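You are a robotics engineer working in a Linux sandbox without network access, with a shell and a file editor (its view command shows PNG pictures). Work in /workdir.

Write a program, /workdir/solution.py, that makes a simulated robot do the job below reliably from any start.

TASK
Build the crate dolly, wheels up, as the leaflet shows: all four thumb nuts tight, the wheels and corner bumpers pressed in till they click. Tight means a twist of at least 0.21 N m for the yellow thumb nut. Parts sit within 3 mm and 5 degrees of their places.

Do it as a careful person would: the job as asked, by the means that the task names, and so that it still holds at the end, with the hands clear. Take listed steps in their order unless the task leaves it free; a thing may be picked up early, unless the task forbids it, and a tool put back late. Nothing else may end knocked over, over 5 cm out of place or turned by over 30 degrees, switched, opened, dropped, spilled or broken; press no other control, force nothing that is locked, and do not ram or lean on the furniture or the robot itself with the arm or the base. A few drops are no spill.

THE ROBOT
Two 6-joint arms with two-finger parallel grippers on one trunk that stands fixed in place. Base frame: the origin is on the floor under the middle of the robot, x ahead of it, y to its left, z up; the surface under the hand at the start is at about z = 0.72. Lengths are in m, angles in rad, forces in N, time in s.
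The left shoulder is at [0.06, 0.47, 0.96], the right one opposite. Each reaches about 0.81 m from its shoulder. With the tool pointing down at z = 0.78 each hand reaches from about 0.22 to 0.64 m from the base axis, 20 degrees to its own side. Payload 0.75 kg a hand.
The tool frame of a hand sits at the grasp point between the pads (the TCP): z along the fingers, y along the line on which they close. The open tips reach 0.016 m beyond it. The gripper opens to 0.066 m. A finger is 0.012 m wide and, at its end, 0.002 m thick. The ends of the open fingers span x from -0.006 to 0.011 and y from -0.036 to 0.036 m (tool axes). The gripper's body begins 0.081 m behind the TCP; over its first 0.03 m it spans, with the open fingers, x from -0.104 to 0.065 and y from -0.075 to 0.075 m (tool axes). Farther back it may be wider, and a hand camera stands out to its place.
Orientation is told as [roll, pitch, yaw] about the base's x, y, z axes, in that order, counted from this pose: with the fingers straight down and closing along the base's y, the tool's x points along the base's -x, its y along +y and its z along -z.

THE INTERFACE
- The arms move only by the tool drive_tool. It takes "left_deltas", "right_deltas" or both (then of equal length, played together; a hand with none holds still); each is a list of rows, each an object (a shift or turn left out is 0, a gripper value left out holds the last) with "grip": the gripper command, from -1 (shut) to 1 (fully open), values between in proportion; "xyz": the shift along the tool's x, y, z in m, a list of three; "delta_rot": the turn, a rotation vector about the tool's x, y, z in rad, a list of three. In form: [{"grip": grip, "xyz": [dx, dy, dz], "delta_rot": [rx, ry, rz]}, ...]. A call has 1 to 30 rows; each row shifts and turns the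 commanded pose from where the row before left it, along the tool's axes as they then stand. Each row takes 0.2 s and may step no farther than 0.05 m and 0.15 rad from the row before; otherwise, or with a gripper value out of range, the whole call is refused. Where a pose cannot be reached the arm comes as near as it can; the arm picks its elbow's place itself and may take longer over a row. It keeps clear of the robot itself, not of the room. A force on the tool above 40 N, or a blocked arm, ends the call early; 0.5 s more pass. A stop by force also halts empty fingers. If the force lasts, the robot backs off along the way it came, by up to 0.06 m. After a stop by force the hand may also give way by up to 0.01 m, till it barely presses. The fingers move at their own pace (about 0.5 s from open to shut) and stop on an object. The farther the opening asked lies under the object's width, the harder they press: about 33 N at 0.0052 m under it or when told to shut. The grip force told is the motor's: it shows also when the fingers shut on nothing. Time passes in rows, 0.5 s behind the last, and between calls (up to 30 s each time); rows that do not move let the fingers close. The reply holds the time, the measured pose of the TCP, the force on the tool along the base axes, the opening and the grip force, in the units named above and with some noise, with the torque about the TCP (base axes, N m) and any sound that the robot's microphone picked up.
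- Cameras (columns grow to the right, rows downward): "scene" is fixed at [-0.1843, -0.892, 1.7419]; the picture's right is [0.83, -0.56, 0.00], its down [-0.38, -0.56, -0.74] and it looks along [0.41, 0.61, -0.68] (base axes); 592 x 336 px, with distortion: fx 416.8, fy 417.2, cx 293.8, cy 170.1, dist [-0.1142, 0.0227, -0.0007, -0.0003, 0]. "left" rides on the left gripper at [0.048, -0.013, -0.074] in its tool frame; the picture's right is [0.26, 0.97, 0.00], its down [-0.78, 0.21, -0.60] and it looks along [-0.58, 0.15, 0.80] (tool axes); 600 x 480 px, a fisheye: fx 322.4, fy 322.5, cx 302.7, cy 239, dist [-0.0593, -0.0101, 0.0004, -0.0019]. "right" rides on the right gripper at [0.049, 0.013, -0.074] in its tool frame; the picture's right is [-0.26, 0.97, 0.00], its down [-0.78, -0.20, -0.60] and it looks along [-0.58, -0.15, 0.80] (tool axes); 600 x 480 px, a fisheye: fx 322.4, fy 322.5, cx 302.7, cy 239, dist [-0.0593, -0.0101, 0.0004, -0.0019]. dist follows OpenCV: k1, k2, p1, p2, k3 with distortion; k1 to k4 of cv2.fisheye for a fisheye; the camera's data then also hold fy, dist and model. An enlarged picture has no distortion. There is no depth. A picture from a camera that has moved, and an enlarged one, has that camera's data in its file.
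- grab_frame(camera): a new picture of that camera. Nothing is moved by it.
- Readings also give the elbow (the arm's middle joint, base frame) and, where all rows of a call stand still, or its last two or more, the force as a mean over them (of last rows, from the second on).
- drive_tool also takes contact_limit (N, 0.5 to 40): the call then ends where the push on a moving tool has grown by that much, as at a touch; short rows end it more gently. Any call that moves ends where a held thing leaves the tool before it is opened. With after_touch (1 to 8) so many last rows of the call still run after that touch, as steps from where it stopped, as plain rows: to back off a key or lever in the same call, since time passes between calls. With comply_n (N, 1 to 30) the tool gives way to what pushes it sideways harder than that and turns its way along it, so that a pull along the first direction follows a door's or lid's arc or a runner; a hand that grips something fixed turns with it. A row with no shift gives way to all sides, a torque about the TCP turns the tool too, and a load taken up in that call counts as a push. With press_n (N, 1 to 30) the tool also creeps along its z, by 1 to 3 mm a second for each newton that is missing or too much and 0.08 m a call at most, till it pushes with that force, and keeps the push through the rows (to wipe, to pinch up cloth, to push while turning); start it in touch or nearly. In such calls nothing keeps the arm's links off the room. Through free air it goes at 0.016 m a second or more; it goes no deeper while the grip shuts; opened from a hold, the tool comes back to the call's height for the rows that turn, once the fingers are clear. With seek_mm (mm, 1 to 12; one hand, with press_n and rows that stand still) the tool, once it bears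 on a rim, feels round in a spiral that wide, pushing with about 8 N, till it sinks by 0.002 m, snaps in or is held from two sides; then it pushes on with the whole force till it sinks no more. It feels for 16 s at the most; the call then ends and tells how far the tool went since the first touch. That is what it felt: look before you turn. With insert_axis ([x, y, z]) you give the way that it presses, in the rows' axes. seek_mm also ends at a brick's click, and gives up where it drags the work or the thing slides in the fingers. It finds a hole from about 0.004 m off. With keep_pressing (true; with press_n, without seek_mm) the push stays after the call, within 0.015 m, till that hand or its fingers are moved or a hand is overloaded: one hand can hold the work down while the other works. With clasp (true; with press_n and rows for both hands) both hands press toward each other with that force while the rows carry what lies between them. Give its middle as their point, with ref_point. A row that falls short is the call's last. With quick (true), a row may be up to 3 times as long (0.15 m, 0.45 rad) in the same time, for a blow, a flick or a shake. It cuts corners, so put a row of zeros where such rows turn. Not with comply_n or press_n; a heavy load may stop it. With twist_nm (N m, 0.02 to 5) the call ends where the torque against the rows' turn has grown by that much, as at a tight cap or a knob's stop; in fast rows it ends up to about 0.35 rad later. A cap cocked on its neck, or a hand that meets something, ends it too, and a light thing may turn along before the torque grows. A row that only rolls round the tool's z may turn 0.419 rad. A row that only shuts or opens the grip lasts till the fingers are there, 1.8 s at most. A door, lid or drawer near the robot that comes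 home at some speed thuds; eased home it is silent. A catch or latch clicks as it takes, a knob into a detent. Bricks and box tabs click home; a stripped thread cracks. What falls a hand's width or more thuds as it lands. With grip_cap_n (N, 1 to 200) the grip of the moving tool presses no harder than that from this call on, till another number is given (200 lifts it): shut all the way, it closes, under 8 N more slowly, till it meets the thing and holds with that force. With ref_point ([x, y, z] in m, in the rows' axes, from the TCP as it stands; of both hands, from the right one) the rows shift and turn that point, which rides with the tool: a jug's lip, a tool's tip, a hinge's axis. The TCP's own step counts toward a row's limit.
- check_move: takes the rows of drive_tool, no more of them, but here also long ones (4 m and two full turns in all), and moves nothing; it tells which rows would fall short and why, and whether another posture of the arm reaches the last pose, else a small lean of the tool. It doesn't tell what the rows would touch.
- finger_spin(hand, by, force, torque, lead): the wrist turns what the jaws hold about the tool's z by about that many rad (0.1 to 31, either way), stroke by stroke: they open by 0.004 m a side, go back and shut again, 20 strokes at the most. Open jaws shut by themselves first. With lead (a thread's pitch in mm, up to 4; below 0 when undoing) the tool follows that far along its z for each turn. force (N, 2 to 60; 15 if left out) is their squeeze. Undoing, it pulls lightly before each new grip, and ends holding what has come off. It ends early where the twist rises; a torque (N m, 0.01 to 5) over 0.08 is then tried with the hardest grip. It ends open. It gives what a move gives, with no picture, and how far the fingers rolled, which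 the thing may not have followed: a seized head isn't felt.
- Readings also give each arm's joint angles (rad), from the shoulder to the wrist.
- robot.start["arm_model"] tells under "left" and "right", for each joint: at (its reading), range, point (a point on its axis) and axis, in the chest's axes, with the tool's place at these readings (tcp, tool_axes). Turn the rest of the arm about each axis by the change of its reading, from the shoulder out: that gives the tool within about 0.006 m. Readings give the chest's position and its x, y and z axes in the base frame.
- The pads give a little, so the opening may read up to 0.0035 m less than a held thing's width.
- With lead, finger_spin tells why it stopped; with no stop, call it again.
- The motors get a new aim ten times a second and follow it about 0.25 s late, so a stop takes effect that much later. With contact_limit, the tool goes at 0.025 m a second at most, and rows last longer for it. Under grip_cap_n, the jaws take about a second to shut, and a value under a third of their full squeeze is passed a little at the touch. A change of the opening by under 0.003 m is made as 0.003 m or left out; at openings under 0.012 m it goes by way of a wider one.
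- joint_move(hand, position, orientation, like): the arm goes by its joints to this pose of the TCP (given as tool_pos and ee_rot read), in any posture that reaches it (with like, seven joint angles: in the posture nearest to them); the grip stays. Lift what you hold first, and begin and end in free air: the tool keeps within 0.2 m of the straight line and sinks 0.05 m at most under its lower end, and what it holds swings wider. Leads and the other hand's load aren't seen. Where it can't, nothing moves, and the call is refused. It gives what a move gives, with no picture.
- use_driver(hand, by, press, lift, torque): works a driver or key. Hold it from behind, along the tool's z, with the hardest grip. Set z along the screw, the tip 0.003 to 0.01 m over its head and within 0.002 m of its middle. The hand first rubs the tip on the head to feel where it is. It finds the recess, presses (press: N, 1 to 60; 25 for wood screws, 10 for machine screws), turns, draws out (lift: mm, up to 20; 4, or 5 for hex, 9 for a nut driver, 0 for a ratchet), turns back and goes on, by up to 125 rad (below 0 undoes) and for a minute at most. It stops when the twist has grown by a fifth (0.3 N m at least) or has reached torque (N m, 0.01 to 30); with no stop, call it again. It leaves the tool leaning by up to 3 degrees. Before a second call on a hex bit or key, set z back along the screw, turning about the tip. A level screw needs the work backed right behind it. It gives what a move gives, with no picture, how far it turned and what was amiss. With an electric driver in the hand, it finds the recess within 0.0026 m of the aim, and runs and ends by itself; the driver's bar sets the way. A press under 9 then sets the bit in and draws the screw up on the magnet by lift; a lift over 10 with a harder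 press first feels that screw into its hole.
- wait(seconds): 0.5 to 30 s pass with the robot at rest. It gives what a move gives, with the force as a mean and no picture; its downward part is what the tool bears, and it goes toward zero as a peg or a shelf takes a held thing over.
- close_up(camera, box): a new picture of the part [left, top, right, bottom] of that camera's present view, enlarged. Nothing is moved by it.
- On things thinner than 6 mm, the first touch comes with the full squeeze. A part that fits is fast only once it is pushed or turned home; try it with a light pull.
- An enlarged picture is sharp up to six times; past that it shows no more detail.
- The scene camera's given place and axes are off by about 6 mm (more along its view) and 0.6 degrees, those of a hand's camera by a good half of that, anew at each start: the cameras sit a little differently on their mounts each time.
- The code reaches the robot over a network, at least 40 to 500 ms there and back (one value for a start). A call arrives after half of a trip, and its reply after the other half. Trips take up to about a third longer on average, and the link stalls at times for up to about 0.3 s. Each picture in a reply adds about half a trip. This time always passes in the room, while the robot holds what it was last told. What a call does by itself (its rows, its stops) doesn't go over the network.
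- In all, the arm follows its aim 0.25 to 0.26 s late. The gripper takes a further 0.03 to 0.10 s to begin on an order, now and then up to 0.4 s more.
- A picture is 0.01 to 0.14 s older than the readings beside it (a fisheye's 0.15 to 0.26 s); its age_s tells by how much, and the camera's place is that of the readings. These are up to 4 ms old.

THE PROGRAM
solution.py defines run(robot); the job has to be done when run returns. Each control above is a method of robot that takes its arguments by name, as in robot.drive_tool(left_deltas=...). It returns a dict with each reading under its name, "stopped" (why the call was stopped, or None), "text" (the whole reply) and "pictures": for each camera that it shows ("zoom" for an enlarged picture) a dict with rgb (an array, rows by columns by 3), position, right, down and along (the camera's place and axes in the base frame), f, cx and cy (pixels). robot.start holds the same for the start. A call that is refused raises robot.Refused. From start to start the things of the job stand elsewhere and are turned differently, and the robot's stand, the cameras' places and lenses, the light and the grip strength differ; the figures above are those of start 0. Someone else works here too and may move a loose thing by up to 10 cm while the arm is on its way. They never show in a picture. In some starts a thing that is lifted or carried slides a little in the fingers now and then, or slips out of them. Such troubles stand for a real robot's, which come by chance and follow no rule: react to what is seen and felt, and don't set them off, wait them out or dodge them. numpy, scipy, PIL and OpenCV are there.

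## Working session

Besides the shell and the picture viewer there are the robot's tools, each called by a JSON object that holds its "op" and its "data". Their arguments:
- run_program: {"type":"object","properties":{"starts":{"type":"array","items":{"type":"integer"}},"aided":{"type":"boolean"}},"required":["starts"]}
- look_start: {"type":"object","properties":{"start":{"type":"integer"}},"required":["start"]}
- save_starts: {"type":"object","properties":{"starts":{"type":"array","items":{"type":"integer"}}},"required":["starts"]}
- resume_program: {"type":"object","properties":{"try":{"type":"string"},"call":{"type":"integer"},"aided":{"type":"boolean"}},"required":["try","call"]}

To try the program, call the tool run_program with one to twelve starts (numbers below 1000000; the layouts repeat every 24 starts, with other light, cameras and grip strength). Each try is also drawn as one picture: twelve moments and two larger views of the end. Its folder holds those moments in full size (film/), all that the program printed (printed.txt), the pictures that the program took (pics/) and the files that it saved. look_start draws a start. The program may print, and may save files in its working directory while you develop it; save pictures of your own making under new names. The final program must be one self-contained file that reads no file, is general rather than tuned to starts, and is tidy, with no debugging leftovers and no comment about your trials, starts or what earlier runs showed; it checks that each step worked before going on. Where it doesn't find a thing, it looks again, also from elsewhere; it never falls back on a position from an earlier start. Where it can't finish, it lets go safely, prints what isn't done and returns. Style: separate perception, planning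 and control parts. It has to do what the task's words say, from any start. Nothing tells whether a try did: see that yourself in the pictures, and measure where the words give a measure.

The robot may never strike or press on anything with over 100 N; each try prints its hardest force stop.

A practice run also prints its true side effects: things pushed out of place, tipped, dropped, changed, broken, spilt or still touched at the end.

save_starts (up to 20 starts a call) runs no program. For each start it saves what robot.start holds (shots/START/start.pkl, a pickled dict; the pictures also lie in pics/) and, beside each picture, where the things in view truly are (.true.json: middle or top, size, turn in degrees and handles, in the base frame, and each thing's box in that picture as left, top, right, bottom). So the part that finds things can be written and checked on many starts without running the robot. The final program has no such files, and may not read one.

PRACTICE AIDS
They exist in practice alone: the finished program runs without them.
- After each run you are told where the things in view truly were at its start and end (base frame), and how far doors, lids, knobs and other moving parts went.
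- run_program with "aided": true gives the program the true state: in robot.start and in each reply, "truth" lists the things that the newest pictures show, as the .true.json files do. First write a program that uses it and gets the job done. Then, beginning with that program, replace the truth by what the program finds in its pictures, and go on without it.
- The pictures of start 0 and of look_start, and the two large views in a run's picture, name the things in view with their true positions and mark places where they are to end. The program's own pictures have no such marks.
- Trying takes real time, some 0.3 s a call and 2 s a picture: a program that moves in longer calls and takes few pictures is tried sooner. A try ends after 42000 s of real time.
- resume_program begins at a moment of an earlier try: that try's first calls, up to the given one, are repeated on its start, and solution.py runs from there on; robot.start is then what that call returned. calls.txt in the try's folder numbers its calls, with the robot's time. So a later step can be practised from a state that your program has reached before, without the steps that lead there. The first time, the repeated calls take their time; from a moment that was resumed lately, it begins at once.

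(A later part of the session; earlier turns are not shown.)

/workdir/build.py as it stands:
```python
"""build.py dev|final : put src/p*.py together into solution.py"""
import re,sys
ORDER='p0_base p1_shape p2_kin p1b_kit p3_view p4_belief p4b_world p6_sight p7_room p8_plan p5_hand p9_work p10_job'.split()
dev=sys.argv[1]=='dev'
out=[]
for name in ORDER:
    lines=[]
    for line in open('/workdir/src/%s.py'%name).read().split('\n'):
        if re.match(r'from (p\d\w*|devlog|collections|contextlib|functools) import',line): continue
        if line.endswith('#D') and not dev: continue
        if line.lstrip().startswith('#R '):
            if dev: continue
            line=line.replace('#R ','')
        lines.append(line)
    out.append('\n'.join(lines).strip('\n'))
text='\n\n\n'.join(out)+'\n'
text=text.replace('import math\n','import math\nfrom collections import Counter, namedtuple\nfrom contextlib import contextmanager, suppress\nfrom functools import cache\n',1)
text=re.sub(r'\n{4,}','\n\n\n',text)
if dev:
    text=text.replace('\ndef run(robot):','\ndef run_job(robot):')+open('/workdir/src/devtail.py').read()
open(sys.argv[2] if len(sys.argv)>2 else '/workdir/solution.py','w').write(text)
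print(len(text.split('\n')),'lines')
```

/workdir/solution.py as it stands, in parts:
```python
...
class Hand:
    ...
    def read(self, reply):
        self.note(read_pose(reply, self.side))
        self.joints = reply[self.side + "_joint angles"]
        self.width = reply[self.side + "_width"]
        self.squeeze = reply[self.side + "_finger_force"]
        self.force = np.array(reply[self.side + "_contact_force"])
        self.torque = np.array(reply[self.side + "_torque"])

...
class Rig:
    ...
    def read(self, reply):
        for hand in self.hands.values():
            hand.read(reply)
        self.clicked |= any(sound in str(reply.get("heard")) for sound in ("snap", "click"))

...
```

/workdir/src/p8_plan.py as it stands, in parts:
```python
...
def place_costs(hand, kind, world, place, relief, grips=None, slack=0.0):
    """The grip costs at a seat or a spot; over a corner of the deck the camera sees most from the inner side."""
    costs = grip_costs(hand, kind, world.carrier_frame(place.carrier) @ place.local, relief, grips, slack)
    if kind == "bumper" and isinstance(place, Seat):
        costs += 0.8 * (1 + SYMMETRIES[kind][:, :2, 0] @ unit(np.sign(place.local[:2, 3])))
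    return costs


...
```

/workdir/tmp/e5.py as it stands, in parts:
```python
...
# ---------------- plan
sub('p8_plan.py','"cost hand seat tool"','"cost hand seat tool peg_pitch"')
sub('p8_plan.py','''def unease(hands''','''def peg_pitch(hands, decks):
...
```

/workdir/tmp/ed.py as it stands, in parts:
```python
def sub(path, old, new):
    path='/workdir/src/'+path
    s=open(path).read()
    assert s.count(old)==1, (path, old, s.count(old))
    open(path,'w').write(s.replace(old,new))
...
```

```bash
cd /workdir/tmp; python3 - <<'EOF'
from ed import *
sub('p8_plan.py','over a corner of the deck the camera sees most from the inner side.','over a corner of the deck the camera sees most if it looks inwards.')
EOF
(timeout 550 python3 t_fake.py 0 10 2>&1 | tail -8) & (timeout 550 python3 t_plan.py 5 19 2>&1 | tail -8); wait
```

```text
5 (0.1, 0.05) 8s n33 top866 [2, 4, 3, 4, 4] Lbr:n16/16 Rbr:@m0,-3858/8 <<-94,22 p8>> Rbr:@d-12,-408/8!7 Lbr:f16/16 Lfo:fl1/2 Rfo:fr16/16 Rfo:nr0/2 Lfo:nl8/8 Lnu:fl7/6 flP8 Rnu:nr0/2 frP8 Lnu:nl9/6 flP8 MISSING nut Rwh:fr0/15 fr11 Rwh:nr15/2 fr5 Lwh:fl40/48!9 fl5 Lwh:nl45/43!10 fl5 Lbu:fl0/2 fl5 Rbu:fr12/12 fr11 <<40,0 p8>> Lbu:nl12/12 fl0 Rbu:nr31/31 fr0
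19 (0.1, -0.05) 7s n35 top864 [2, 4, 4, 4, 4] Rbr:n8/8 Rbr:@d-12,-4024/24 <<-94,0 p8>> Rbr:f8/8 Rfo:fr0/2 Lfo:nl0/2 Rfo:nr0/2 Lfo:fl24/24 Rnu:fr0/2 frP8 Lnu:nl7/6 flP8 Rnu:nr8/6 frP8 <<-135,55 p8>> Lnu:fl8/8 flP8 Rwh:fr1/0 fr0 Lwh:fl45/45!8 fl0 <<-50,11 p8>> Lwh:nl45/44!9 fl1 Rwh:nr45/44!10 fr1 Rbu:fr10/11 fr5 Lbu:fl24/23 fl23 <<40,0 p8>> Lbu:nl24/24 fl0 Rbu:nr24/24 fr0
The dolly is built.
0 calls 981 time 1629 troubles 0
The dolly is built.
10 calls 1074 time 1829 troubles 0
```

```bash
cd /workdir; python3 build.py final tmp/final.py; python3 tmp/lint.py tmp/final.py; awk 'length>120' tmp/final.py; wc tmp/final.py; cat src/devtail.py
```

```text
3266 lines
once: ['__len__', '__str__']
undefined: ['refusal']
attr never read: []
twice: []
  3265  18631 158776 tmp/final.py


# development logging
import pickle, sys, time, types
np.set_printoptions(precision=1, suppress=True, linewidth=220)
LOG = {}


def note(*a):
    print(LOG["robot"]._n, *['%.2f' % x if isinstance(x, (float, np.floating)) else x for x in a], file=LOG["f"], flush=True)


def show(view, tag, bodies, others=()):
    LOG["k"] = LOG.get("k", 0) + 1
    image = cv2.resize(view.rgb[:, :, ::-1], None, fx=2, fy=2)
    for x, y in Outline(view, bodies, others).pixels:
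        cv2.circle(image, (int(2 * x + 1), int(2 * y + 1)), 1, (0, 255, 0), -1)
    cv2.imwrite('o%04d_%s%d.jpg' % (LOG["robot"]._n, tag, LOG["k"] % 10), image, [cv2.IMWRITE_JPEG_QUALITY, 70])


def checkpoint(job):
    robot, job.rig.robot = job.rig.robot, None
    with open('s%04d.pkl' % robot._n, 'wb') as f:
        pickle.dump(job, f)
    job.rig.robot = robot
    note('CHECKPOINT t=%.0f cpu=%.0f' % (robot._time, time.process_time()))
    if job.troubles >= 12 or time.time() - robot._t > 6800:
        job.troubles = job.MOST_TROUBLES
        raise SystemExit


class Logged:
    def __init__(s, robot):
        s._r, s.start, s.Refused, s._f = robot, robot.start, robot.Refused, open('log.pkl', 'wb')
        s._n, s._time, s._t = 0, 0, time.time()
        s._dump('start', {}, robot.start)

    def _dump(s, name, kw, r):
        r = dict(r)
        r['pictures'] = {c: {a: b for a, b in p.items() if a != 'rgb'} for c, p in r.get('pictures', {}).items()}
        pickle.dump((s._n, name, kw, r, time.time() - s._t), s._f)
        s._f.flush()

    def __getattr__(s, name):
        def call(**kw):
            if time.time() - s._t > 7500:
                raise SystemExit('wall time')
            r = getattr(s._r, name)(**kw)
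            s._n, s._time = s._n + 1, r.get('time', s._time)
            s._dump(name, kw, r)
            return r
        return call


def run(robot):
    module = sys.modules['p10_job'] = types.ModuleType('p10_job')
    for name, thing in list(globals().items()):
        if isinstance(thing, type) and thing.__module__ == Job.__module__ and thing is not Job:
            thing.__module__ = 'p10_job'
            setattr(module, name, thing)
    Job.__module__, module.Job = 'p10_job', Job
    LOG.update(f=open('x.txt', 'w'), robot=Logged(robot))
    try:
        run_job(LOG["robot"])
    except SystemExit:
        print('stopped early')
```

```bash
cd /workdir; cp -r src src_034; python3 build.py dev; python3 -c "import ast;ast.parse(open('solution.py').read())"
df -h /workdir | tail -1
```

```text
3379 lines
/dev/vda        252G  8.6G   73G  11% /
```

{"op": "run_program", "data": {"starts": [130,131,132,133,134,135,136,137,138,139,140,141]}}

```text
start 130: the program ran to its end; ended at 2289 s after 1327 calls; force stops 0; side effects: none; picture: runs/034_start130/film.png
truly, at the start (base frame, m): dolly brace middle [0.407, 0.042, 0.74], turned -90.0 degrees; dolly brace middle [0.407, -0.302, 0.74], turned -90.0 degrees; wheel fork middle [0.587, 0.384, 0.741], turned 9.0 degrees; wheel fork middle [0.643, 0.128, 0.747], turned -90.0 degrees; wheel fork middle [0.515, -0.388, 0.747], turned -90.0 degrees; wheel fork middle [0.648, -0.389, 0.747], turned 63.0 degrees; yellow thumb nut middle [0.386, 0.259, 0.734], turned 166.0 degrees; dolly wheel middle [0.531, 0.139, 0.745], turned -83.0 degrees; corner bumper middle [0.443, 0.336, 0.73], turned 55.0 degrees; yellow thumb nut middle [0.502, 0.212, 0.734], turned 101.0 degrees; dolly wheel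 middle [0.647, 0.198, 0.751], turned -90.0 degrees; corner bumper middle [0.647, 0.263, 0.736], turned -90.0 degrees; yellow thumb nut middle [0.36, -0.379, 0.728], turned -175.0 degrees; dolly wheel middle [0.557, -0.458, 0.751], turned -90.0 degrees; corner bumper middle [0.638, -0.583, 0.73], turned 179.0 degrees; yellow thumb nut middle [0.725, -0.579, 0.728], turned -12.0 degrees
truly, at the end (base frame, m): dolly brace middle [0.518, -0.13, 0.746], turned -90.0 degrees; dolly brace middle [0.65, -0.13, 0.746], turned -90.0 degrees; wheel fork middle [0.517, -0.024, 0.771], turned 180.0 degrees; wheel fork middle [0.65, -0.025, 0.771], turned 180.0 degrees; wheel fork middle [0.65, -0.237, 0.771], turned 0.0 degrees; wheel fork middle [0.518, -0.237, 0.771], turned 0.0 degrees; yellow thumb nut middle [0.65, -0.059, 0.761], turned 176.0 degrees; dolly wheel middle [0.65, 0.004, 0.784], turned 0.0 degrees; corner bumper middle [0.472, 0.056, 0.753], turned -30.0 degrees; yellow thumb nut middle [0.518, -0.059, 0.761], turned -113.0 degrees; dolly wheel middle [0.517, 0.005, 0.784], turned 180.0 degrees; corner bumper middle [0.696, 0.057, 0.753], turned 161.0 degrees; yellow thumb nut middle [0.65, -0.203, 0.761], turned -12.0 degrees; dolly wheel middle [0.518, -0.266, 0.784], turned 0.0 degrees; corner bumper middle [0.472, -0.318, 0.753], turned -105.0 degrees; yellow thumb nut middle [0.518, -0.203, 0.761], turned -31.0 degrees
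The dolly is built.

start 131: the program ran to its end; ended at 1989 s after 1252 calls; force stops 0; side effects: none; picture: runs/034_start131/film.png
truly, at the start (base frame, m): dolly brace middle [0.307, 0.142, 0.74], turned -90.0 degrees; dolly brace middle [0.307, -0.202, 0.74], turned -90.0 degrees; wheel fork middle [0.416, 0.228, 0.747], turned -90.0 degrees; wheel fork middle [0.543, 0.228, 0.747], turned -90.0 degrees; wheel fork middle [0.409, -0.306, 0.747], turned 92.0 degrees; wheel fork middle [0.542, -0.288, 0.747], turned -90.0 degrees; yellow thumb nut middle [0.292, 0.359, 0.734], turned -82.0 degrees; dolly wheel middle [0.405, 0.299, 0.745], turned -161.0 degrees; corner bumper middle [0.46, 0.404, 0.734], turned 79.0 degrees; yellow thumb nut middle [0.319, 0.437, 0.728], turned -122.0 degrees; dolly wheel middle [0.547, 0.298, 0.751], turned -90.0 degrees; corner bumper middle [0.568, 0.362, 0.736], turned -150.0 degrees; yellow thumb nut middle [0.377, -0.355, 0.734], turned -90.0 degrees; dolly wheel middle [0.457, -0.358, 0.751], turned -90.0 degrees; corner bumper middle [0.414, -0.436, 0.736], turned -15.0 degrees; yellow thumb nut middle [0.603, -0.428, 0.734], turned -16.0 degrees
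truly, at the end (base frame, m): dolly brace middle [0.548, -0.033, 0.746], turned -90.0 degrees; dolly brace middle [0.415, -0.033, 0.746], turned -90.0 degrees; wheel fork middle [0.416, 0.074, 0.771], turned 180.0 degrees; wheel fork middle [0.549, 0.072, 0.771], turned 180.0 degrees; wheel fork middle [0.416, -0.139, 0.771], turned 0.0 degrees; wheel fork middle [0.548, -0.14, 0.771], turned 0.0 degrees; yellow thumb nut middle [0.416, 0.039, 0.761], turned -13.0 degrees; dolly wheel middle [0.416, 0.102, 0.784], turned -180.0 degrees; corner bumper middle [0.37, 0.154, 0.753], turned 61.0 degrees; yellow thumb nut middle [0.548, 0.038, 0.761], turned 79.0 degrees; dolly wheel middle [0.549, 0.101, 0.784], turned 180.0 degrees; corner bumper middle [0.594, 0.153, 0.753], turned 15.0 degrees; yellow thumb nut middle [0.547, -0.106, 0.761], turned 24.0 degrees; dolly wheel middle [0.548, -0.169, 0.784], turned -1.0 degrees; corner bumper middle [0.369, -0.22, 0.753], turned 29.0 degrees; yellow thumb nut middle [0.415, -0.105, 0.761], turned -95.0 degrees
The dolly is built.

start 132: the program ran to its end; ended at 2043 s after 1176 calls; force stops 0; side effects: none; picture: runs/034_start132/film.png
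truly, at the start (base frame, m): dolly brace middle [0.357, 0.192, 0.74], turned -90.0 degrees; dolly brace middle [0.357, -0.152, 0.74], turned -90.0 degrees; wheel fork middle [0.466, 0.278, 0.747], turned -90.0 degrees; wheel fork middle [0.593, 0.278, 0.747], turned -90.0 degrees; wheel fork middle [0.465, -0.238, 0.747], turned -90.0 degrees; wheel fork middle [0.592, -0.238, 0.747], turned -90.0 degrees; yellow thumb nut middle [0.398, 0.513, 0.728], turned -110.0 degrees; dolly wheel middle [0.474, 0.347, 0.745], turned 110.0 degrees; corner bumper middle [0.346, 0.428, 0.736], turned -5.0 degrees; yellow thumb nut middle [0.485, 0.518, 0.728], turned 97.0 degrees; dolly wheel middle [0.63, 0.343, 0.745], turned -29.0 degrees; corner bumper middle [0.597, 0.413, 0.736], turned -90.0 degrees; yellow thumb nut middle [0.446, -0.309, 0.734], turned 55.0 degrees; dolly wheel middle [0.507, -0.308, 0.751], turned -90.0 degrees; corner bumper middle [0.68, -0.343, 0.734], turned -48.0 degrees; yellow thumb nut middle [0.34, -0.433, 0.728], turned 125.0 degrees
truly, at the end (base frame, m): dolly brace middle [0.466, 0.021, 0.746], turned -90.0 degrees; dolly brace middle [0.598, 0.021, 0.746], turned -90.0 degrees; wheel fork middle [0.598, 0.126, 0.771], turned 180.0 degrees; wheel fork middle [0.467, 0.127, 0.771], turned 180.0 degrees; wheel fork middle [0.465, -0.085, 0.771], turned 0.0 degrees; wheel fork middle [0.598, -0.087, 0.771], turned 0.0 degrees; dolly wheel middle [0.599, 0.155, 0.784], turned 180.0 degrees; corner bumper middle [0.42, 0.208, 0.753], turned -35.0 degrees; yellow thumb nut middle [0.598, 0.092, 0.761], turned -148.0 degrees; dolly wheel middle [0.467, 0.156, 0.784], turned 180.0 degrees; corner bumper middle [0.644, 0.207, 0.753],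 turned 165.0 degrees; yellow thumb nut middle [0.597, -0.052, 0.761], turned 169.0 degrees; dolly wheel middle [0.597, -0.115, 0.784], turned 0.0 degrees; corner bumper middle [0.418, -0.166, 0.753], turned 29.0 degrees; yellow thumb nut middle [0.465, -0.051, 0.761], turned -90.0 degrees; dolly wheel middle [0.465, -0.114, 0.784], turned 0.0 degrees
The dolly is built.

start 133: the program ran to its end; ended at 1956 s after 1154 calls; force stops 0; side effects: none; picture: runs/034_start133/film.png
truly, at the start (base frame, m): dolly brace middle [0.307, 0.042, 0.74], turned -90.0 degrees; dolly brace middle [0.307, -0.302, 0.74], turned -90.0 degrees; wheel fork middle [0.421, 0.298, 0.746], turned -75.0 degrees; wheel fork middle [0.542, 0.128, 0.747], turned -90.0 degrees; wheel fork middle [0.415, -0.388, 0.747], turned -90.0 degrees; wheel fork middle [0.542, -0.388, 0.747], turned -90.0 degrees; yellow thumb nut middle [0.241, 0.14, 0.728], turned 41.0 degrees; dolly wheel middle [0.374, 0.204, 0.745], turned -138.0 degrees; corner bumper middle [0.297, 0.283, 0.736], turned -161.0 degrees; yellow thumb nut middle [0.623, 0.349, 0.728], turned -74.0 degrees; dolly wheel middle [0.549, 0.185, 0.745], turned -84.0 degrees; corner bumper middle [0.547, 0.263, 0.736], turned -90.0 degrees; yellow thumb nut middle [0.377, -0.455, 0.734], turned -90.0 degrees; dolly wheel middle [0.457, -0.458, 0.751], turned -90.0 degrees; corner bumper middle [0.294, -0.495, 0.736], turned 80.0 degrees; yellow thumb nut middle [0.482, -0.558, 0.731], turned 110.0 degrees
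truly, at the end (base frame, m): dolly brace middle [0.547, -0.129, 0.746], turned -90.0 degrees; dolly brace middle [0.416, -0.128, 0.746], turned 90.0 degrees; wheel fork middle [0.547, -0.022, 0.771], turned 180.0 degrees; wheel fork middle [0.416, -0.023, 0.771], turned -180.0 degrees; wheel fork middle [0.416, -0.236, 0.771], turned 0.0 degrees; wheel fork middle [0.548, -0.236, 0.771], turned 0.0 degrees; yellow thumb nut middle [0.415, -0.057, 0.761], turned 78.0 degrees; dolly wheel middle [0.547, 0.006, 0.784], turned -180.0 degrees; corner bumper middle [0.369, 0.058, 0.753], turned -89.0 degrees; yellow thumb nut middle [0.547, -0.057, 0.761], turned -132.0 degrees; dolly wheel middle [0.416, 0.006, 0.784], turned -180.0 degrees; corner bumper middle [0.593, 0.059, 0.753], turned 166.0 degrees; yellow thumb nut middle [0.547, -0.201, 0.761], turned 27.0 degrees; dolly wheel middle [0.548, -0.264, 0.784], turned 0.0 degrees; corner bumper middle [0.37, -0.316, 0.753], turned 122.0 degrees; yellow thumb nut middle [0.415, -0.201, 0.761], turned 136.0 degrees
The dolly is built.

start 134: the program ran to its end; ended at 2729 s after 1465 calls; force stops 0; side effects: none; picture: runs/034_start134/film.png
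truly, at the start (base frame, m): dolly brace middle [0.407, 0.192, 0.74], turned -90.0 degrees; dolly brace middle [0.407, -0.152, 0.74], turned -90.0 degrees; wheel fork middle [0.516, 0.278, 0.747], turned -90.0 degrees; wheel fork middle [0.643, 0.278, 0.747], turned -90.0 degrees; wheel fork middle [0.515, -0.238, 0.747], turned -90.0 degrees; wheel fork middle [0.642, -0.238, 0.747], turned -90.0 degrees; yellow thumb nut middle [0.526, 0.346, 0.734], turned -148.0 degrees; dolly wheel middle [0.471, 0.484, 0.739], turned -30.0 degrees; corner bumper middle [0.622, 0.5, 0.73], turned -177.0 degrees; yellow thumb nut middle [0.443, 0.407, 0.734], turned 170.0 degrees; dolly wheel middle [0.706, 0.418, 0.745], turned -80.0 degrees; corner bumper middle [0.705, 0.336, 0.736], turned -85.0 degrees; yellow thumb nut middle [0.477, -0.305, 0.734], turned -90.0 degrees; dolly wheel middle [0.557, -0.308, 0.751], turned -90.0 degrees; corner bumper middle [0.745, -0.333, 0.73], turned -61.0 degrees; yellow thumb nut middle [0.417, -0.434, 0.728], turned -68.0 degrees
truly, at the end (base frame, m): dolly brace middle [0.518, 0.02, 0.746], turned -90.0 degrees; dolly brace middle [0.65, 0.019, 0.746], turned -90.0 degrees; wheel fork middle [0.65, 0.126, 0.771], turned 180.0 degrees; wheel fork middle [0.518, 0.126, 0.771], turned 180.0 degrees; wheel fork middle [0.65, -0.087, 0.771], turned 0.0 degrees; wheel fork middle [0.518, -0.087, 0.771], turned 0.0 degrees; yellow thumb nut middle [0.518, 0.092, 0.761], turned 62.0 degrees; dolly wheel middle [0.519, 0.154, 0.784], turned 180.0 degrees; corner bumper middle [0.472, 0.207, 0.753], turned -147.0 degrees; yellow thumb nut middle [0.65, 0.092, 0.761], turned -137.0 degrees; dolly wheel middle [0.651, 0.155, 0.784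], turned 180.0 degrees; corner bumper middle [0.696, 0.206, 0.753], turned -154.0 degrees; yellow thumb nut middle [0.517, -0.052, 0.761], turned 1.0 degrees; dolly wheel middle [0.65, -0.115, 0.784], turned 0.0 degrees; corner bumper middle [0.471, -0.167, 0.753], turned 44.0 degrees; yellow thumb nut middle [0.649, -0.052, 0.761], turned 50.0 degrees
The dolly is built.

start 135: the program ran to its end; ended at 1883 s after 1218 calls; force stops 0; side effects: none; picture: runs/034_start135/film.png
truly, at the start (base frame, m): dolly brace middle [0.357, 0.192, 0.74], turned -90.0 degrees; dolly brace middle [0.357, -0.152, 0.74], turned -90.0 degrees; wheel fork middle [0.466, 0.278, 0.747], turned -90.0 degrees; wheel fork middle [0.593, 0.278, 0.747], turned -90.0 degrees; wheel fork middle [0.465, -0.238, 0.747], turned -90.0 degrees; wheel fork middle [0.592, -0.238, 0.747], turned -90.0 degrees; yellow thumb nut middle [0.337, 0.425, 0.734], turned -161.0 degrees; dolly wheel middle [0.566, 0.515, 0.739], turned -155.0 degrees; corner bumper middle [0.372, 0.49, 0.73], turned -11.0 degrees; yellow thumb nut middle [0.297, 0.333, 0.728], turned -100.0 degrees; corner bumper middle [0.669, 0.376, 0.736], turned 176.0 degrees; yellow thumb nut middle [0.41, -0.288, 0.734], turned -19.0 degrees; dolly wheel middle [0.472, -0.302, 0.745], turned -169.0 degrees; corner bumper middle [0.446, -0.428, 0.73], turned -51.0 degrees; yellow thumb nut middle [0.672, -0.422, 0.728], turned 48.0 degrees; dolly wheel middle [0.693, -0.309, 0.739], turned -111.0 degrees
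truly, at the end (base frame, m): dolly brace middle [0.468, 0.02, 0.746], turned -90.0 degrees; dolly brace middle [0.6, 0.02, 0.746], turned -90.0 degrees; wheel fork middle [0.6, 0.128, 0.771], turned -180.0 degrees; wheel fork middle [0.468, 0.127, 0.771], turned -180.0 degrees; wheel fork middle [0.468, -0.086, 0.771], turned 0.0 degrees; wheel fork middle [0.6, -0.086, 0.771], turned 0.0 degrees; yellow thumb nut middle [0.467, 0.093, 0.761], turned 74.0 degrees; dolly wheel middle [0.468, 0.156, 0.784], turned -180.0 degrees; corner bumper middle [0.645, 0.208, 0.753], turned -148.0 degrees; yellow thumb nut middle [0.599, 0.093, 0.761], turned 46.0 degrees; dolly wheel middle [0.6, 0.157, 0.784], turned 180.0 degrees; corner bumper middle [0.421, 0.208, 0.753], turned 60.0 degrees; yellow thumb nut middle [0.599, -0.051, 0.761], turned 123.0 degrees; dolly wheel middle [0.6, -0.115, 0.784], turned -179.0 degrees; corner bumper middle [0.421, -0.166, 0.753], turned -63.0 degrees; yellow thumb nut middle [0.467, -0.051, 0.761], turned 90.0 degrees
The dolly is built.

start 136: the program ran to its end; ended at 2063 s after 1274 calls; force stops 0; side effects: none; picture: runs/034_start136/film.png
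truly, at the start (base frame, m): dolly brace middle [0.357, 0.192, 0.74], turned -90.0 degrees; dolly brace middle [0.357, -0.152, 0.74], turned -90.0 degrees; wheel fork middle [0.466, 0.278, 0.747], turned -90.0 degrees; wheel fork middle [0.625, 0.481, 0.744], turned 41.0 degrees; wheel fork middle [0.465, -0.238, 0.747], turned -90.0 degrees; wheel fork middle [0.611, -0.237, 0.747], turned 92.0 degrees; yellow thumb nut middle [0.381, 0.52, 0.728], turned -175.0 degrees; dolly wheel middle [0.506, 0.393, 0.745], turned -72.0 degrees; corner bumper middle [0.35, 0.393, 0.736], turned 2.0 degrees; yellow thumb nut middle [0.482, 0.486, 0.728], turned 30.0 degrees; yellow thumb nut middle [0.427, -0.305, 0.734], turned -90.0 degrees; dolly wheel middle [0.507, -0.308, 0.751], turned -90.0 degrees; corner bumper middle [0.592, -0.41, 0.734], turned -166.0 degrees; yellow thumb nut middle [0.444, -0.426, 0.728], turned -159.0 degrees; dolly wheel middle [0.597, -0.308, 0.751], turned -90.0 degrees; corner bumper middle [0.5, -0.429, 0.73], turned 96.0 degrees
truly, at the end (base frame, m): dolly brace middle [0.466, 0.02, 0.746], turned -90.0 degrees; dolly brace middle [0.597, 0.019, 0.746], turned -90.0 degrees; wheel fork middle [0.598, 0.125, 0.771], turned 180.0 degrees; wheel fork middle [0.466, 0.126, 0.771], turned 180.0 degrees; wheel fork middle [0.465, -0.087, 0.771], turned 0.0 degrees; wheel fork middle [0.597, -0.087, 0.771], turned 0.0 degrees; yellow thumb nut middle [0.466, 0.092, 0.761], turned 14.0 degrees; dolly wheel middle [0.467, 0.155, 0.784], turned 180.0 degrees; corner bumper middle [0.644, 0.206, 0.753], turned -119.0 degrees; yellow thumb nut middle [0.598, 0.091, 0.761], turned 108.0 degrees; dolly wheel middle [0.465, -0.115, 0.784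], turned 180.0 degrees; corner bumper middle [0.42, 0.207, 0.753], turned -119.0 degrees; yellow thumb nut middle [0.597, -0.053, 0.761], turned 177.0 degrees; dolly wheel middle [0.598, 0.154, 0.784], turned 180.0 degrees; corner bumper middle [0.418, -0.167, 0.753], turned -47.0 degrees; yellow thumb nut middle [0.465, -0.052, 0.761], turned 1.0 degrees
The dolly is built.

start 137: the program ran to its end; ended at 2106 s after 1228 calls; force stops 0; side effects: none; picture: runs/034_start137/film.png
truly, at the start (base frame, m): dolly brace middle [0.307, 0.142, 0.74], turned -90.0 degrees; dolly brace middle [0.307, -0.202, 0.74], turned -90.0 degrees; wheel fork middle [0.392, 0.328, 0.747], turned -75.0 degrees; wheel fork middle [0.542, 0.228, 0.747], turned -90.0 degrees; wheel fork middle [0.415, -0.288, 0.747], turned -90.0 degrees; wheel fork middle [0.6, -0.276, 0.747], turned -82.0 degrees; yellow thumb nut middle [0.248, 0.14, 0.728], turned 165.0 degrees; dolly wheel middle [0.464, 0.435, 0.739], turned -12.0 degrees; corner bumper middle [0.267, 0.415, 0.73], turned 19.0 degrees; yellow thumb nut middle [0.33, 0.429, 0.728], turned 175.0 degrees; dolly wheel middle [0.509, 0.29, 0.745], turned -29.0 degrees; corner bumper middle [0.592, 0.311, 0.736], turned 3.0 degrees; yellow thumb nut middle [0.377, -0.355, 0.734], turned -90.0 degrees; dolly wheel middle [0.626, -0.36, 0.741], turned 0.0 degrees; corner bumper middle [0.368, -0.482, 0.73], turned 103.0 degrees; yellow thumb nut middle [0.29, -0.432, 0.734], turned 77.0 degrees
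truly, at the end (base frame, m): dolly brace middle [0.549, -0.03, 0.746], turned -90.0 degrees; dolly brace middle [0.418, -0.029, 0.746], turned -90.0 degrees; wheel fork middle [0.55, 0.076, 0.771], turned 180.0 degrees; wheel fork middle [0.418, 0.077, 0.771], turned 180.0 degrees; wheel fork middle [0.549, -0.137, 0.771], turned 0.0 degrees; wheel fork middle [0.417, -0.136, 0.771], turned 0.0 degrees; yellow thumb nut middle [0.549, 0.042, 0.761], turned 162.0 degrees; dolly wheel middle [0.418, 0.106, 0.784], turned -180.0 degrees; corner bumper middle [0.372, 0.158, 0.753], turned 4.0 degrees; yellow thumb nut middle [0.417, 0.042, 0.761], turned 24.0 degrees; dolly wheel middle [0.55, 0.104, 0.784], turned -180.0 degrees; corner bumper middle [0.596, 0.157, 0.753], turned 2.0 degrees; yellow thumb nut middle [0.549, -0.102, 0.761], turned -170.0 degrees; dolly wheel middle [0.549, -0.166, 0.784], turned -180.0 degrees; corner bumper middle [0.37, -0.216, 0.753], turned 118.0 degrees; yellow thumb nut middle [0.417, -0.102, 0.761], turned 159.0 degrees
The dolly is built.

start 138: the program ran to its end; ended at 2399 s after 1425 calls; force stops 0; side effects: none; picture: runs/034_start138/film.png
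truly, at the start (base frame, m): dolly brace middle [0.407, 0.242, 0.74], turned -90.0 degrees; dolly brace middle [0.407, -0.102, 0.74], turned -90.0 degrees; wheel fork middle [0.43, 0.483, 0.747], turned -69.0 degrees; wheel fork middle [0.642, 0.328, 0.747], turned -90.0 degrees; wheel fork middle [0.515, -0.188, 0.747], turned -90.0 degrees; wheel fork middle [0.642, -0.188, 0.747], turned -90.0 degrees; yellow thumb nut middle [0.347, 0.402, 0.728], turned 9.0 degrees; dolly wheel middle [0.634, 0.565, 0.739], turned -77.0 degrees; corner bumper middle [0.533, 0.439, 0.736], turned 16.0 degrees; yellow thumb nut middle [0.348, 0.205, 0.728], turned -158.0 degrees; dolly wheel middle [0.694, 0.389, 0.745], turned -42.0 degrees; corner bumper middle [0.629, 0.457, 0.736], turned -90.0 degrees; yellow thumb nut middle [0.462, -0.237, 0.734], turned 80.0 degrees; dolly wheel middle [0.557, -0.258, 0.751], turned -90.0 degrees; corner bumper middle [0.584, -0.359, 0.735], turned 19.0 degrees; yellow thumb nut middle [0.495, -0.382, 0.728], turned 65.0 degrees
truly, at the end (base frame, m): dolly brace middle [0.516, 0.07, 0.746], turned -90.0 degrees; dolly brace middle [0.649, 0.07, 0.746], turned 90.0 degrees; wheel fork middle [0.516, 0.176, 0.771], turned -180.0 degrees; wheel fork middle [0.648, 0.177, 0.771], turned -180.0 degrees; wheel fork middle [0.518, -0.036, 0.771], turned 0.0 degrees; wheel fork middle [0.65, -0.035, 0.771], turned 0.0 degrees; yellow thumb nut middle [0.516, 0.142, 0.761], turned -29.0 degrees; dolly wheel middle [0.516, 0.205, 0.784], turned -180.0 degrees; corner bumper middle [0.693, 0.258, 0.753], turned -119.0 degrees; yellow thumb nut middle [0.648, 0.143, 0.761], turned 153.0 degrees; dolly wheel middle [0.648, 0.206, 0.784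], turned 2.0 degrees; corner bumper middle [0.469, 0.256, 0.753], turned 167.0 degrees; yellow thumb nut middle [0.649, -0.001, 0.761], turned 88.0 degrees; dolly wheel middle [0.65, -0.064, 0.784], turned 1.0 degrees; corner bumper middle [0.696, -0.116, 0.753], turned 166.0 degrees; yellow thumb nut middle [0.517, -0.002, 0.761], turned 95.0 degrees
The dolly is built.

start 139: the program ran to its end; ended at 2251 s after 1275 calls; force stops 0; side effects: none; picture: runs/034_start139/film.png
truly, at the start (base frame, m): dolly brace middle [0.407, 0.092, 0.74], turned -90.0 degrees; dolly brace middle [0.407, -0.252, 0.74], turned -90.0 degrees; wheel fork middle [0.513, 0.219, 0.747], turned -162.0 degrees; wheel fork middle [0.643, 0.178, 0.747], turned -90.0 degrees; wheel fork middle [0.515, -0.338, 0.747], turned -90.0 degrees; wheel fork middle [0.642, -0.338, 0.747], turned -90.0 degrees; yellow thumb nut middle [0.348, 0.167, 0.728], turned -96.0 degrees; dolly wheel middle [0.568, 0.409, 0.739], turned -141.0 degrees; corner bumper middle [0.479, 0.425, 0.73], turned 134.0 degrees; yellow thumb nut middle [0.433, 0.285, 0.734], turned -97.0 degrees; dolly wheel middle [0.612, 0.301, 0.745], turned 126.0 degrees; corner bumper middle [0.692, 0.307, 0.736], turned 69.0 degrees; yellow thumb nut middle [0.477, -0.405, 0.734], turned -90.0 degrees; dolly wheel middle [0.557, -0.408, 0.751], turned -90.0 degrees; corner bumper middle [0.547, -0.504, 0.736], turned -63.0 degrees; yellow thumb nut middle [0.41, -0.521, 0.728], turned 142.0 degrees
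truly, at the end (base frame, m): dolly brace middle [0.651, -0.081, 0.746], turned -90.0 degrees; dolly brace middle [0.52, -0.079, 0.746], turned -90.0 degrees; wheel fork middle [0.52, 0.027, 0.771], turned 180.0 degrees; wheel fork middle [0.652, 0.026, 0.771], turned 180.0 degrees; wheel fork middle [0.651, -0.187, 0.771], turned 0.0 degrees; wheel fork middle [0.519, -0.186, 0.771], turned 0.0 degrees; yellow thumb nut middle [0.519, -0.007, 0.761], turned -126.0 degrees; dolly wheel middle [0.52, 0.056, 0.784], turned 180.0 degrees; corner bumper middle [0.473, 0.108, 0.753], turned 14.0 degrees; yellow thumb nut middle [0.651, -0.008, 0.761], turned 78.0 degrees; dolly wheel middle [0.652, 0.055, 0.784], turned 180.0 degrees; corner bumper middle [0.697, 0.107, 0.753], turned -4.0 degrees; yellow thumb nut middle [0.65, -0.152, 0.761], turned -109.0 degrees; dolly wheel middle [0.651, -0.215, 0.784], turned 0.0 degrees; corner bumper middle [0.696, -0.267, 0.753], turned -52.0 degrees; yellow thumb nut middle [0.518, -0.151, 0.761], turned -102.0 degrees
The dolly is built.

start 140: the program ran to its end; ended at 1757 s after 1174 calls; force stops 0; side effects: none; picture: runs/034_start140/film.png
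truly, at the start (base frame, m): dolly brace middle [0.307, 0.192, 0.74], turned -90.0 degrees; dolly brace middle [0.307, -0.152, 0.74], turned -90.0 degrees; wheel fork middle [0.319, 0.442, 0.747], turned -123.0 degrees; wheel fork middle [0.543, 0.278, 0.747], turned -90.0 degrees; wheel fork middle [0.415, -0.238, 0.747], turned -90.0 degrees; wheel fork middle [0.542, -0.238, 0.747], turned -90.0 degrees; yellow thumb nut middle [0.245, 0.257, 0.728], turned 1.0 degrees; dolly wheel middle [0.407, 0.449, 0.739], turned 78.0 degrees; corner bumper middle [0.465, 0.43, 0.736], turned 96.0 degrees; yellow thumb nut middle [0.389, 0.527, 0.728], turned 21.0 degrees; dolly wheel middle [0.603, 0.341, 0.745], turned -82.0 degrees; corner bumper middle [0.524, 0.383, 0.736], turned 87.0 degrees; yellow thumb nut middle [0.377, -0.305, 0.734], turned -90.0 degrees; dolly wheel middle [0.648, -0.306, 0.739], turned -89.0 degrees; corner bumper middle [0.542, -0.393, 0.736], turned 113.0 degrees; yellow thumb nut middle [0.473, -0.408, 0.731], turned 129.0 degrees
truly, at the end (base frame, m): dolly brace middle [0.421, 0.018, 0.746], turned -90.0 degrees; dolly brace middle [0.553, 0.017, 0.746], turned -91.0 degrees; wheel fork middle [0.422, 0.125, 0.771], turned 179.0 degrees; wheel fork middle [0.554, 0.123, 0.771], turned 179.0 degrees; wheel fork middle [0.419, -0.089, 0.771], turned 0.0 degrees; wheel fork middle [0.552, -0.089, 0.771], turned -1.0 degrees; yellow thumb nut middle [0.553, 0.089, 0.761], turned -139.0 degrees; dolly wheel middle [0.422, 0.153, 0.784], turned 180.0 degrees; corner bumper middle [0.377, 0.206, 0.753], turned 92.0 degrees; yellow thumb nut middle [0.421, 0.09, 0.761], turned -161.0 degrees; dolly wheel middle [0.554, 0.152, 0.784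], turned 180.0 degrees; corner bumper middle [0.601, 0.203, 0.753], turned -18.0 degrees; yellow thumb nut middle [0.42, -0.054, 0.761], turned -93.0 degrees; dolly wheel middle [0.419, -0.117, 0.784], turned 179.0 degrees; corner bumper middle [0.597, -0.171, 0.753], turned -143.0 degrees; yellow thumb nut middle [0.552, -0.055, 0.761], turned -126.0 degrees
The dolly is built.

start 141: the program ran to its end; ended at 2134 s after 1239 calls; force stops 0; side effects: none; picture: runs/034_start141/film.png
truly, at the start (base frame, m): dolly brace middle [0.357, 0.142, 0.74], turned -90.0 degrees; dolly brace middle [0.357, -0.202, 0.74], turned -90.0 degrees; wheel fork middle [0.466, 0.228, 0.747], turned -90.0 degrees; wheel fork middle [0.593, 0.228, 0.747], turned -90.0 degrees; wheel fork middle [0.465, -0.288, 0.747], turned -90.0 degrees; wheel fork middle [0.63, -0.279, 0.747], turned -78.0 degrees; yellow thumb nut middle [0.295, 0.215, 0.728], turned -80.0 degrees; dolly wheel middle [0.302, 0.158, 0.739], turned 84.0 degrees; corner bumper middle [0.45, 0.331, 0.736], turned 144.0 degrees; yellow thumb nut middle [0.38, 0.386, 0.734], turned -78.0 degrees; dolly wheel middle [0.657, 0.294, 0.745], turned 104.0 degrees; corner bumper middle [0.558, 0.306, 0.736], turned -151.0 degrees; yellow thumb nut middle [0.427, -0.355, 0.734], turned -90.0 degrees; dolly wheel middle [0.507, -0.358, 0.751], turned -90.0 degrees; corner bumper middle [0.676, -0.439, 0.734], turned -50.0 degrees; yellow thumb nut middle [0.354, -0.484, 0.728], turned -172.0 degrees
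truly, at the end (base frame, m): dolly brace middle [0.599, -0.03, 0.746], turned -90.0 degrees; dolly brace middle [0.467, -0.031, 0.746], turned -90.0 degrees; wheel fork middle [0.599, 0.077, 0.771], turned -180.0 degrees; wheel fork middle [0.467, 0.077, 0.771], turned -180.0 degrees; wheel fork middle [0.6, -0.136, 0.771], turned 1.0 degrees; wheel fork middle [0.468, -0.136, 0.771], turned 0.0 degrees; yellow thumb nut middle [0.466, 0.042, 0.761], turned 93.0 degrees; dolly wheel middle [0.466, 0.105, 0.784], turned 180.0 degrees; corner bumper middle [0.643, 0.158, 0.753], turned 10.0 degrees; yellow thumb nut middle [0.598, 0.043, 0.761], turned 173.0 degrees; dolly wheel middle [0.599, 0.105, 0.784], turned -179.0 degrees; corner bumper middle [0.419, 0.157, 0.753], turned 134.0 degrees; yellow thumb nut middle [0.599, -0.101, 0.761], turned 174.0 degrees; dolly wheel middle [0.468, -0.164, 0.784], turned 0.0 degrees; corner bumper middle [0.422, -0.217, 0.753], turned 41.0 degrees; yellow thumb nut middle [0.467, -0.102, 0.761], turned -21.0 degrees
The dolly is built.
```

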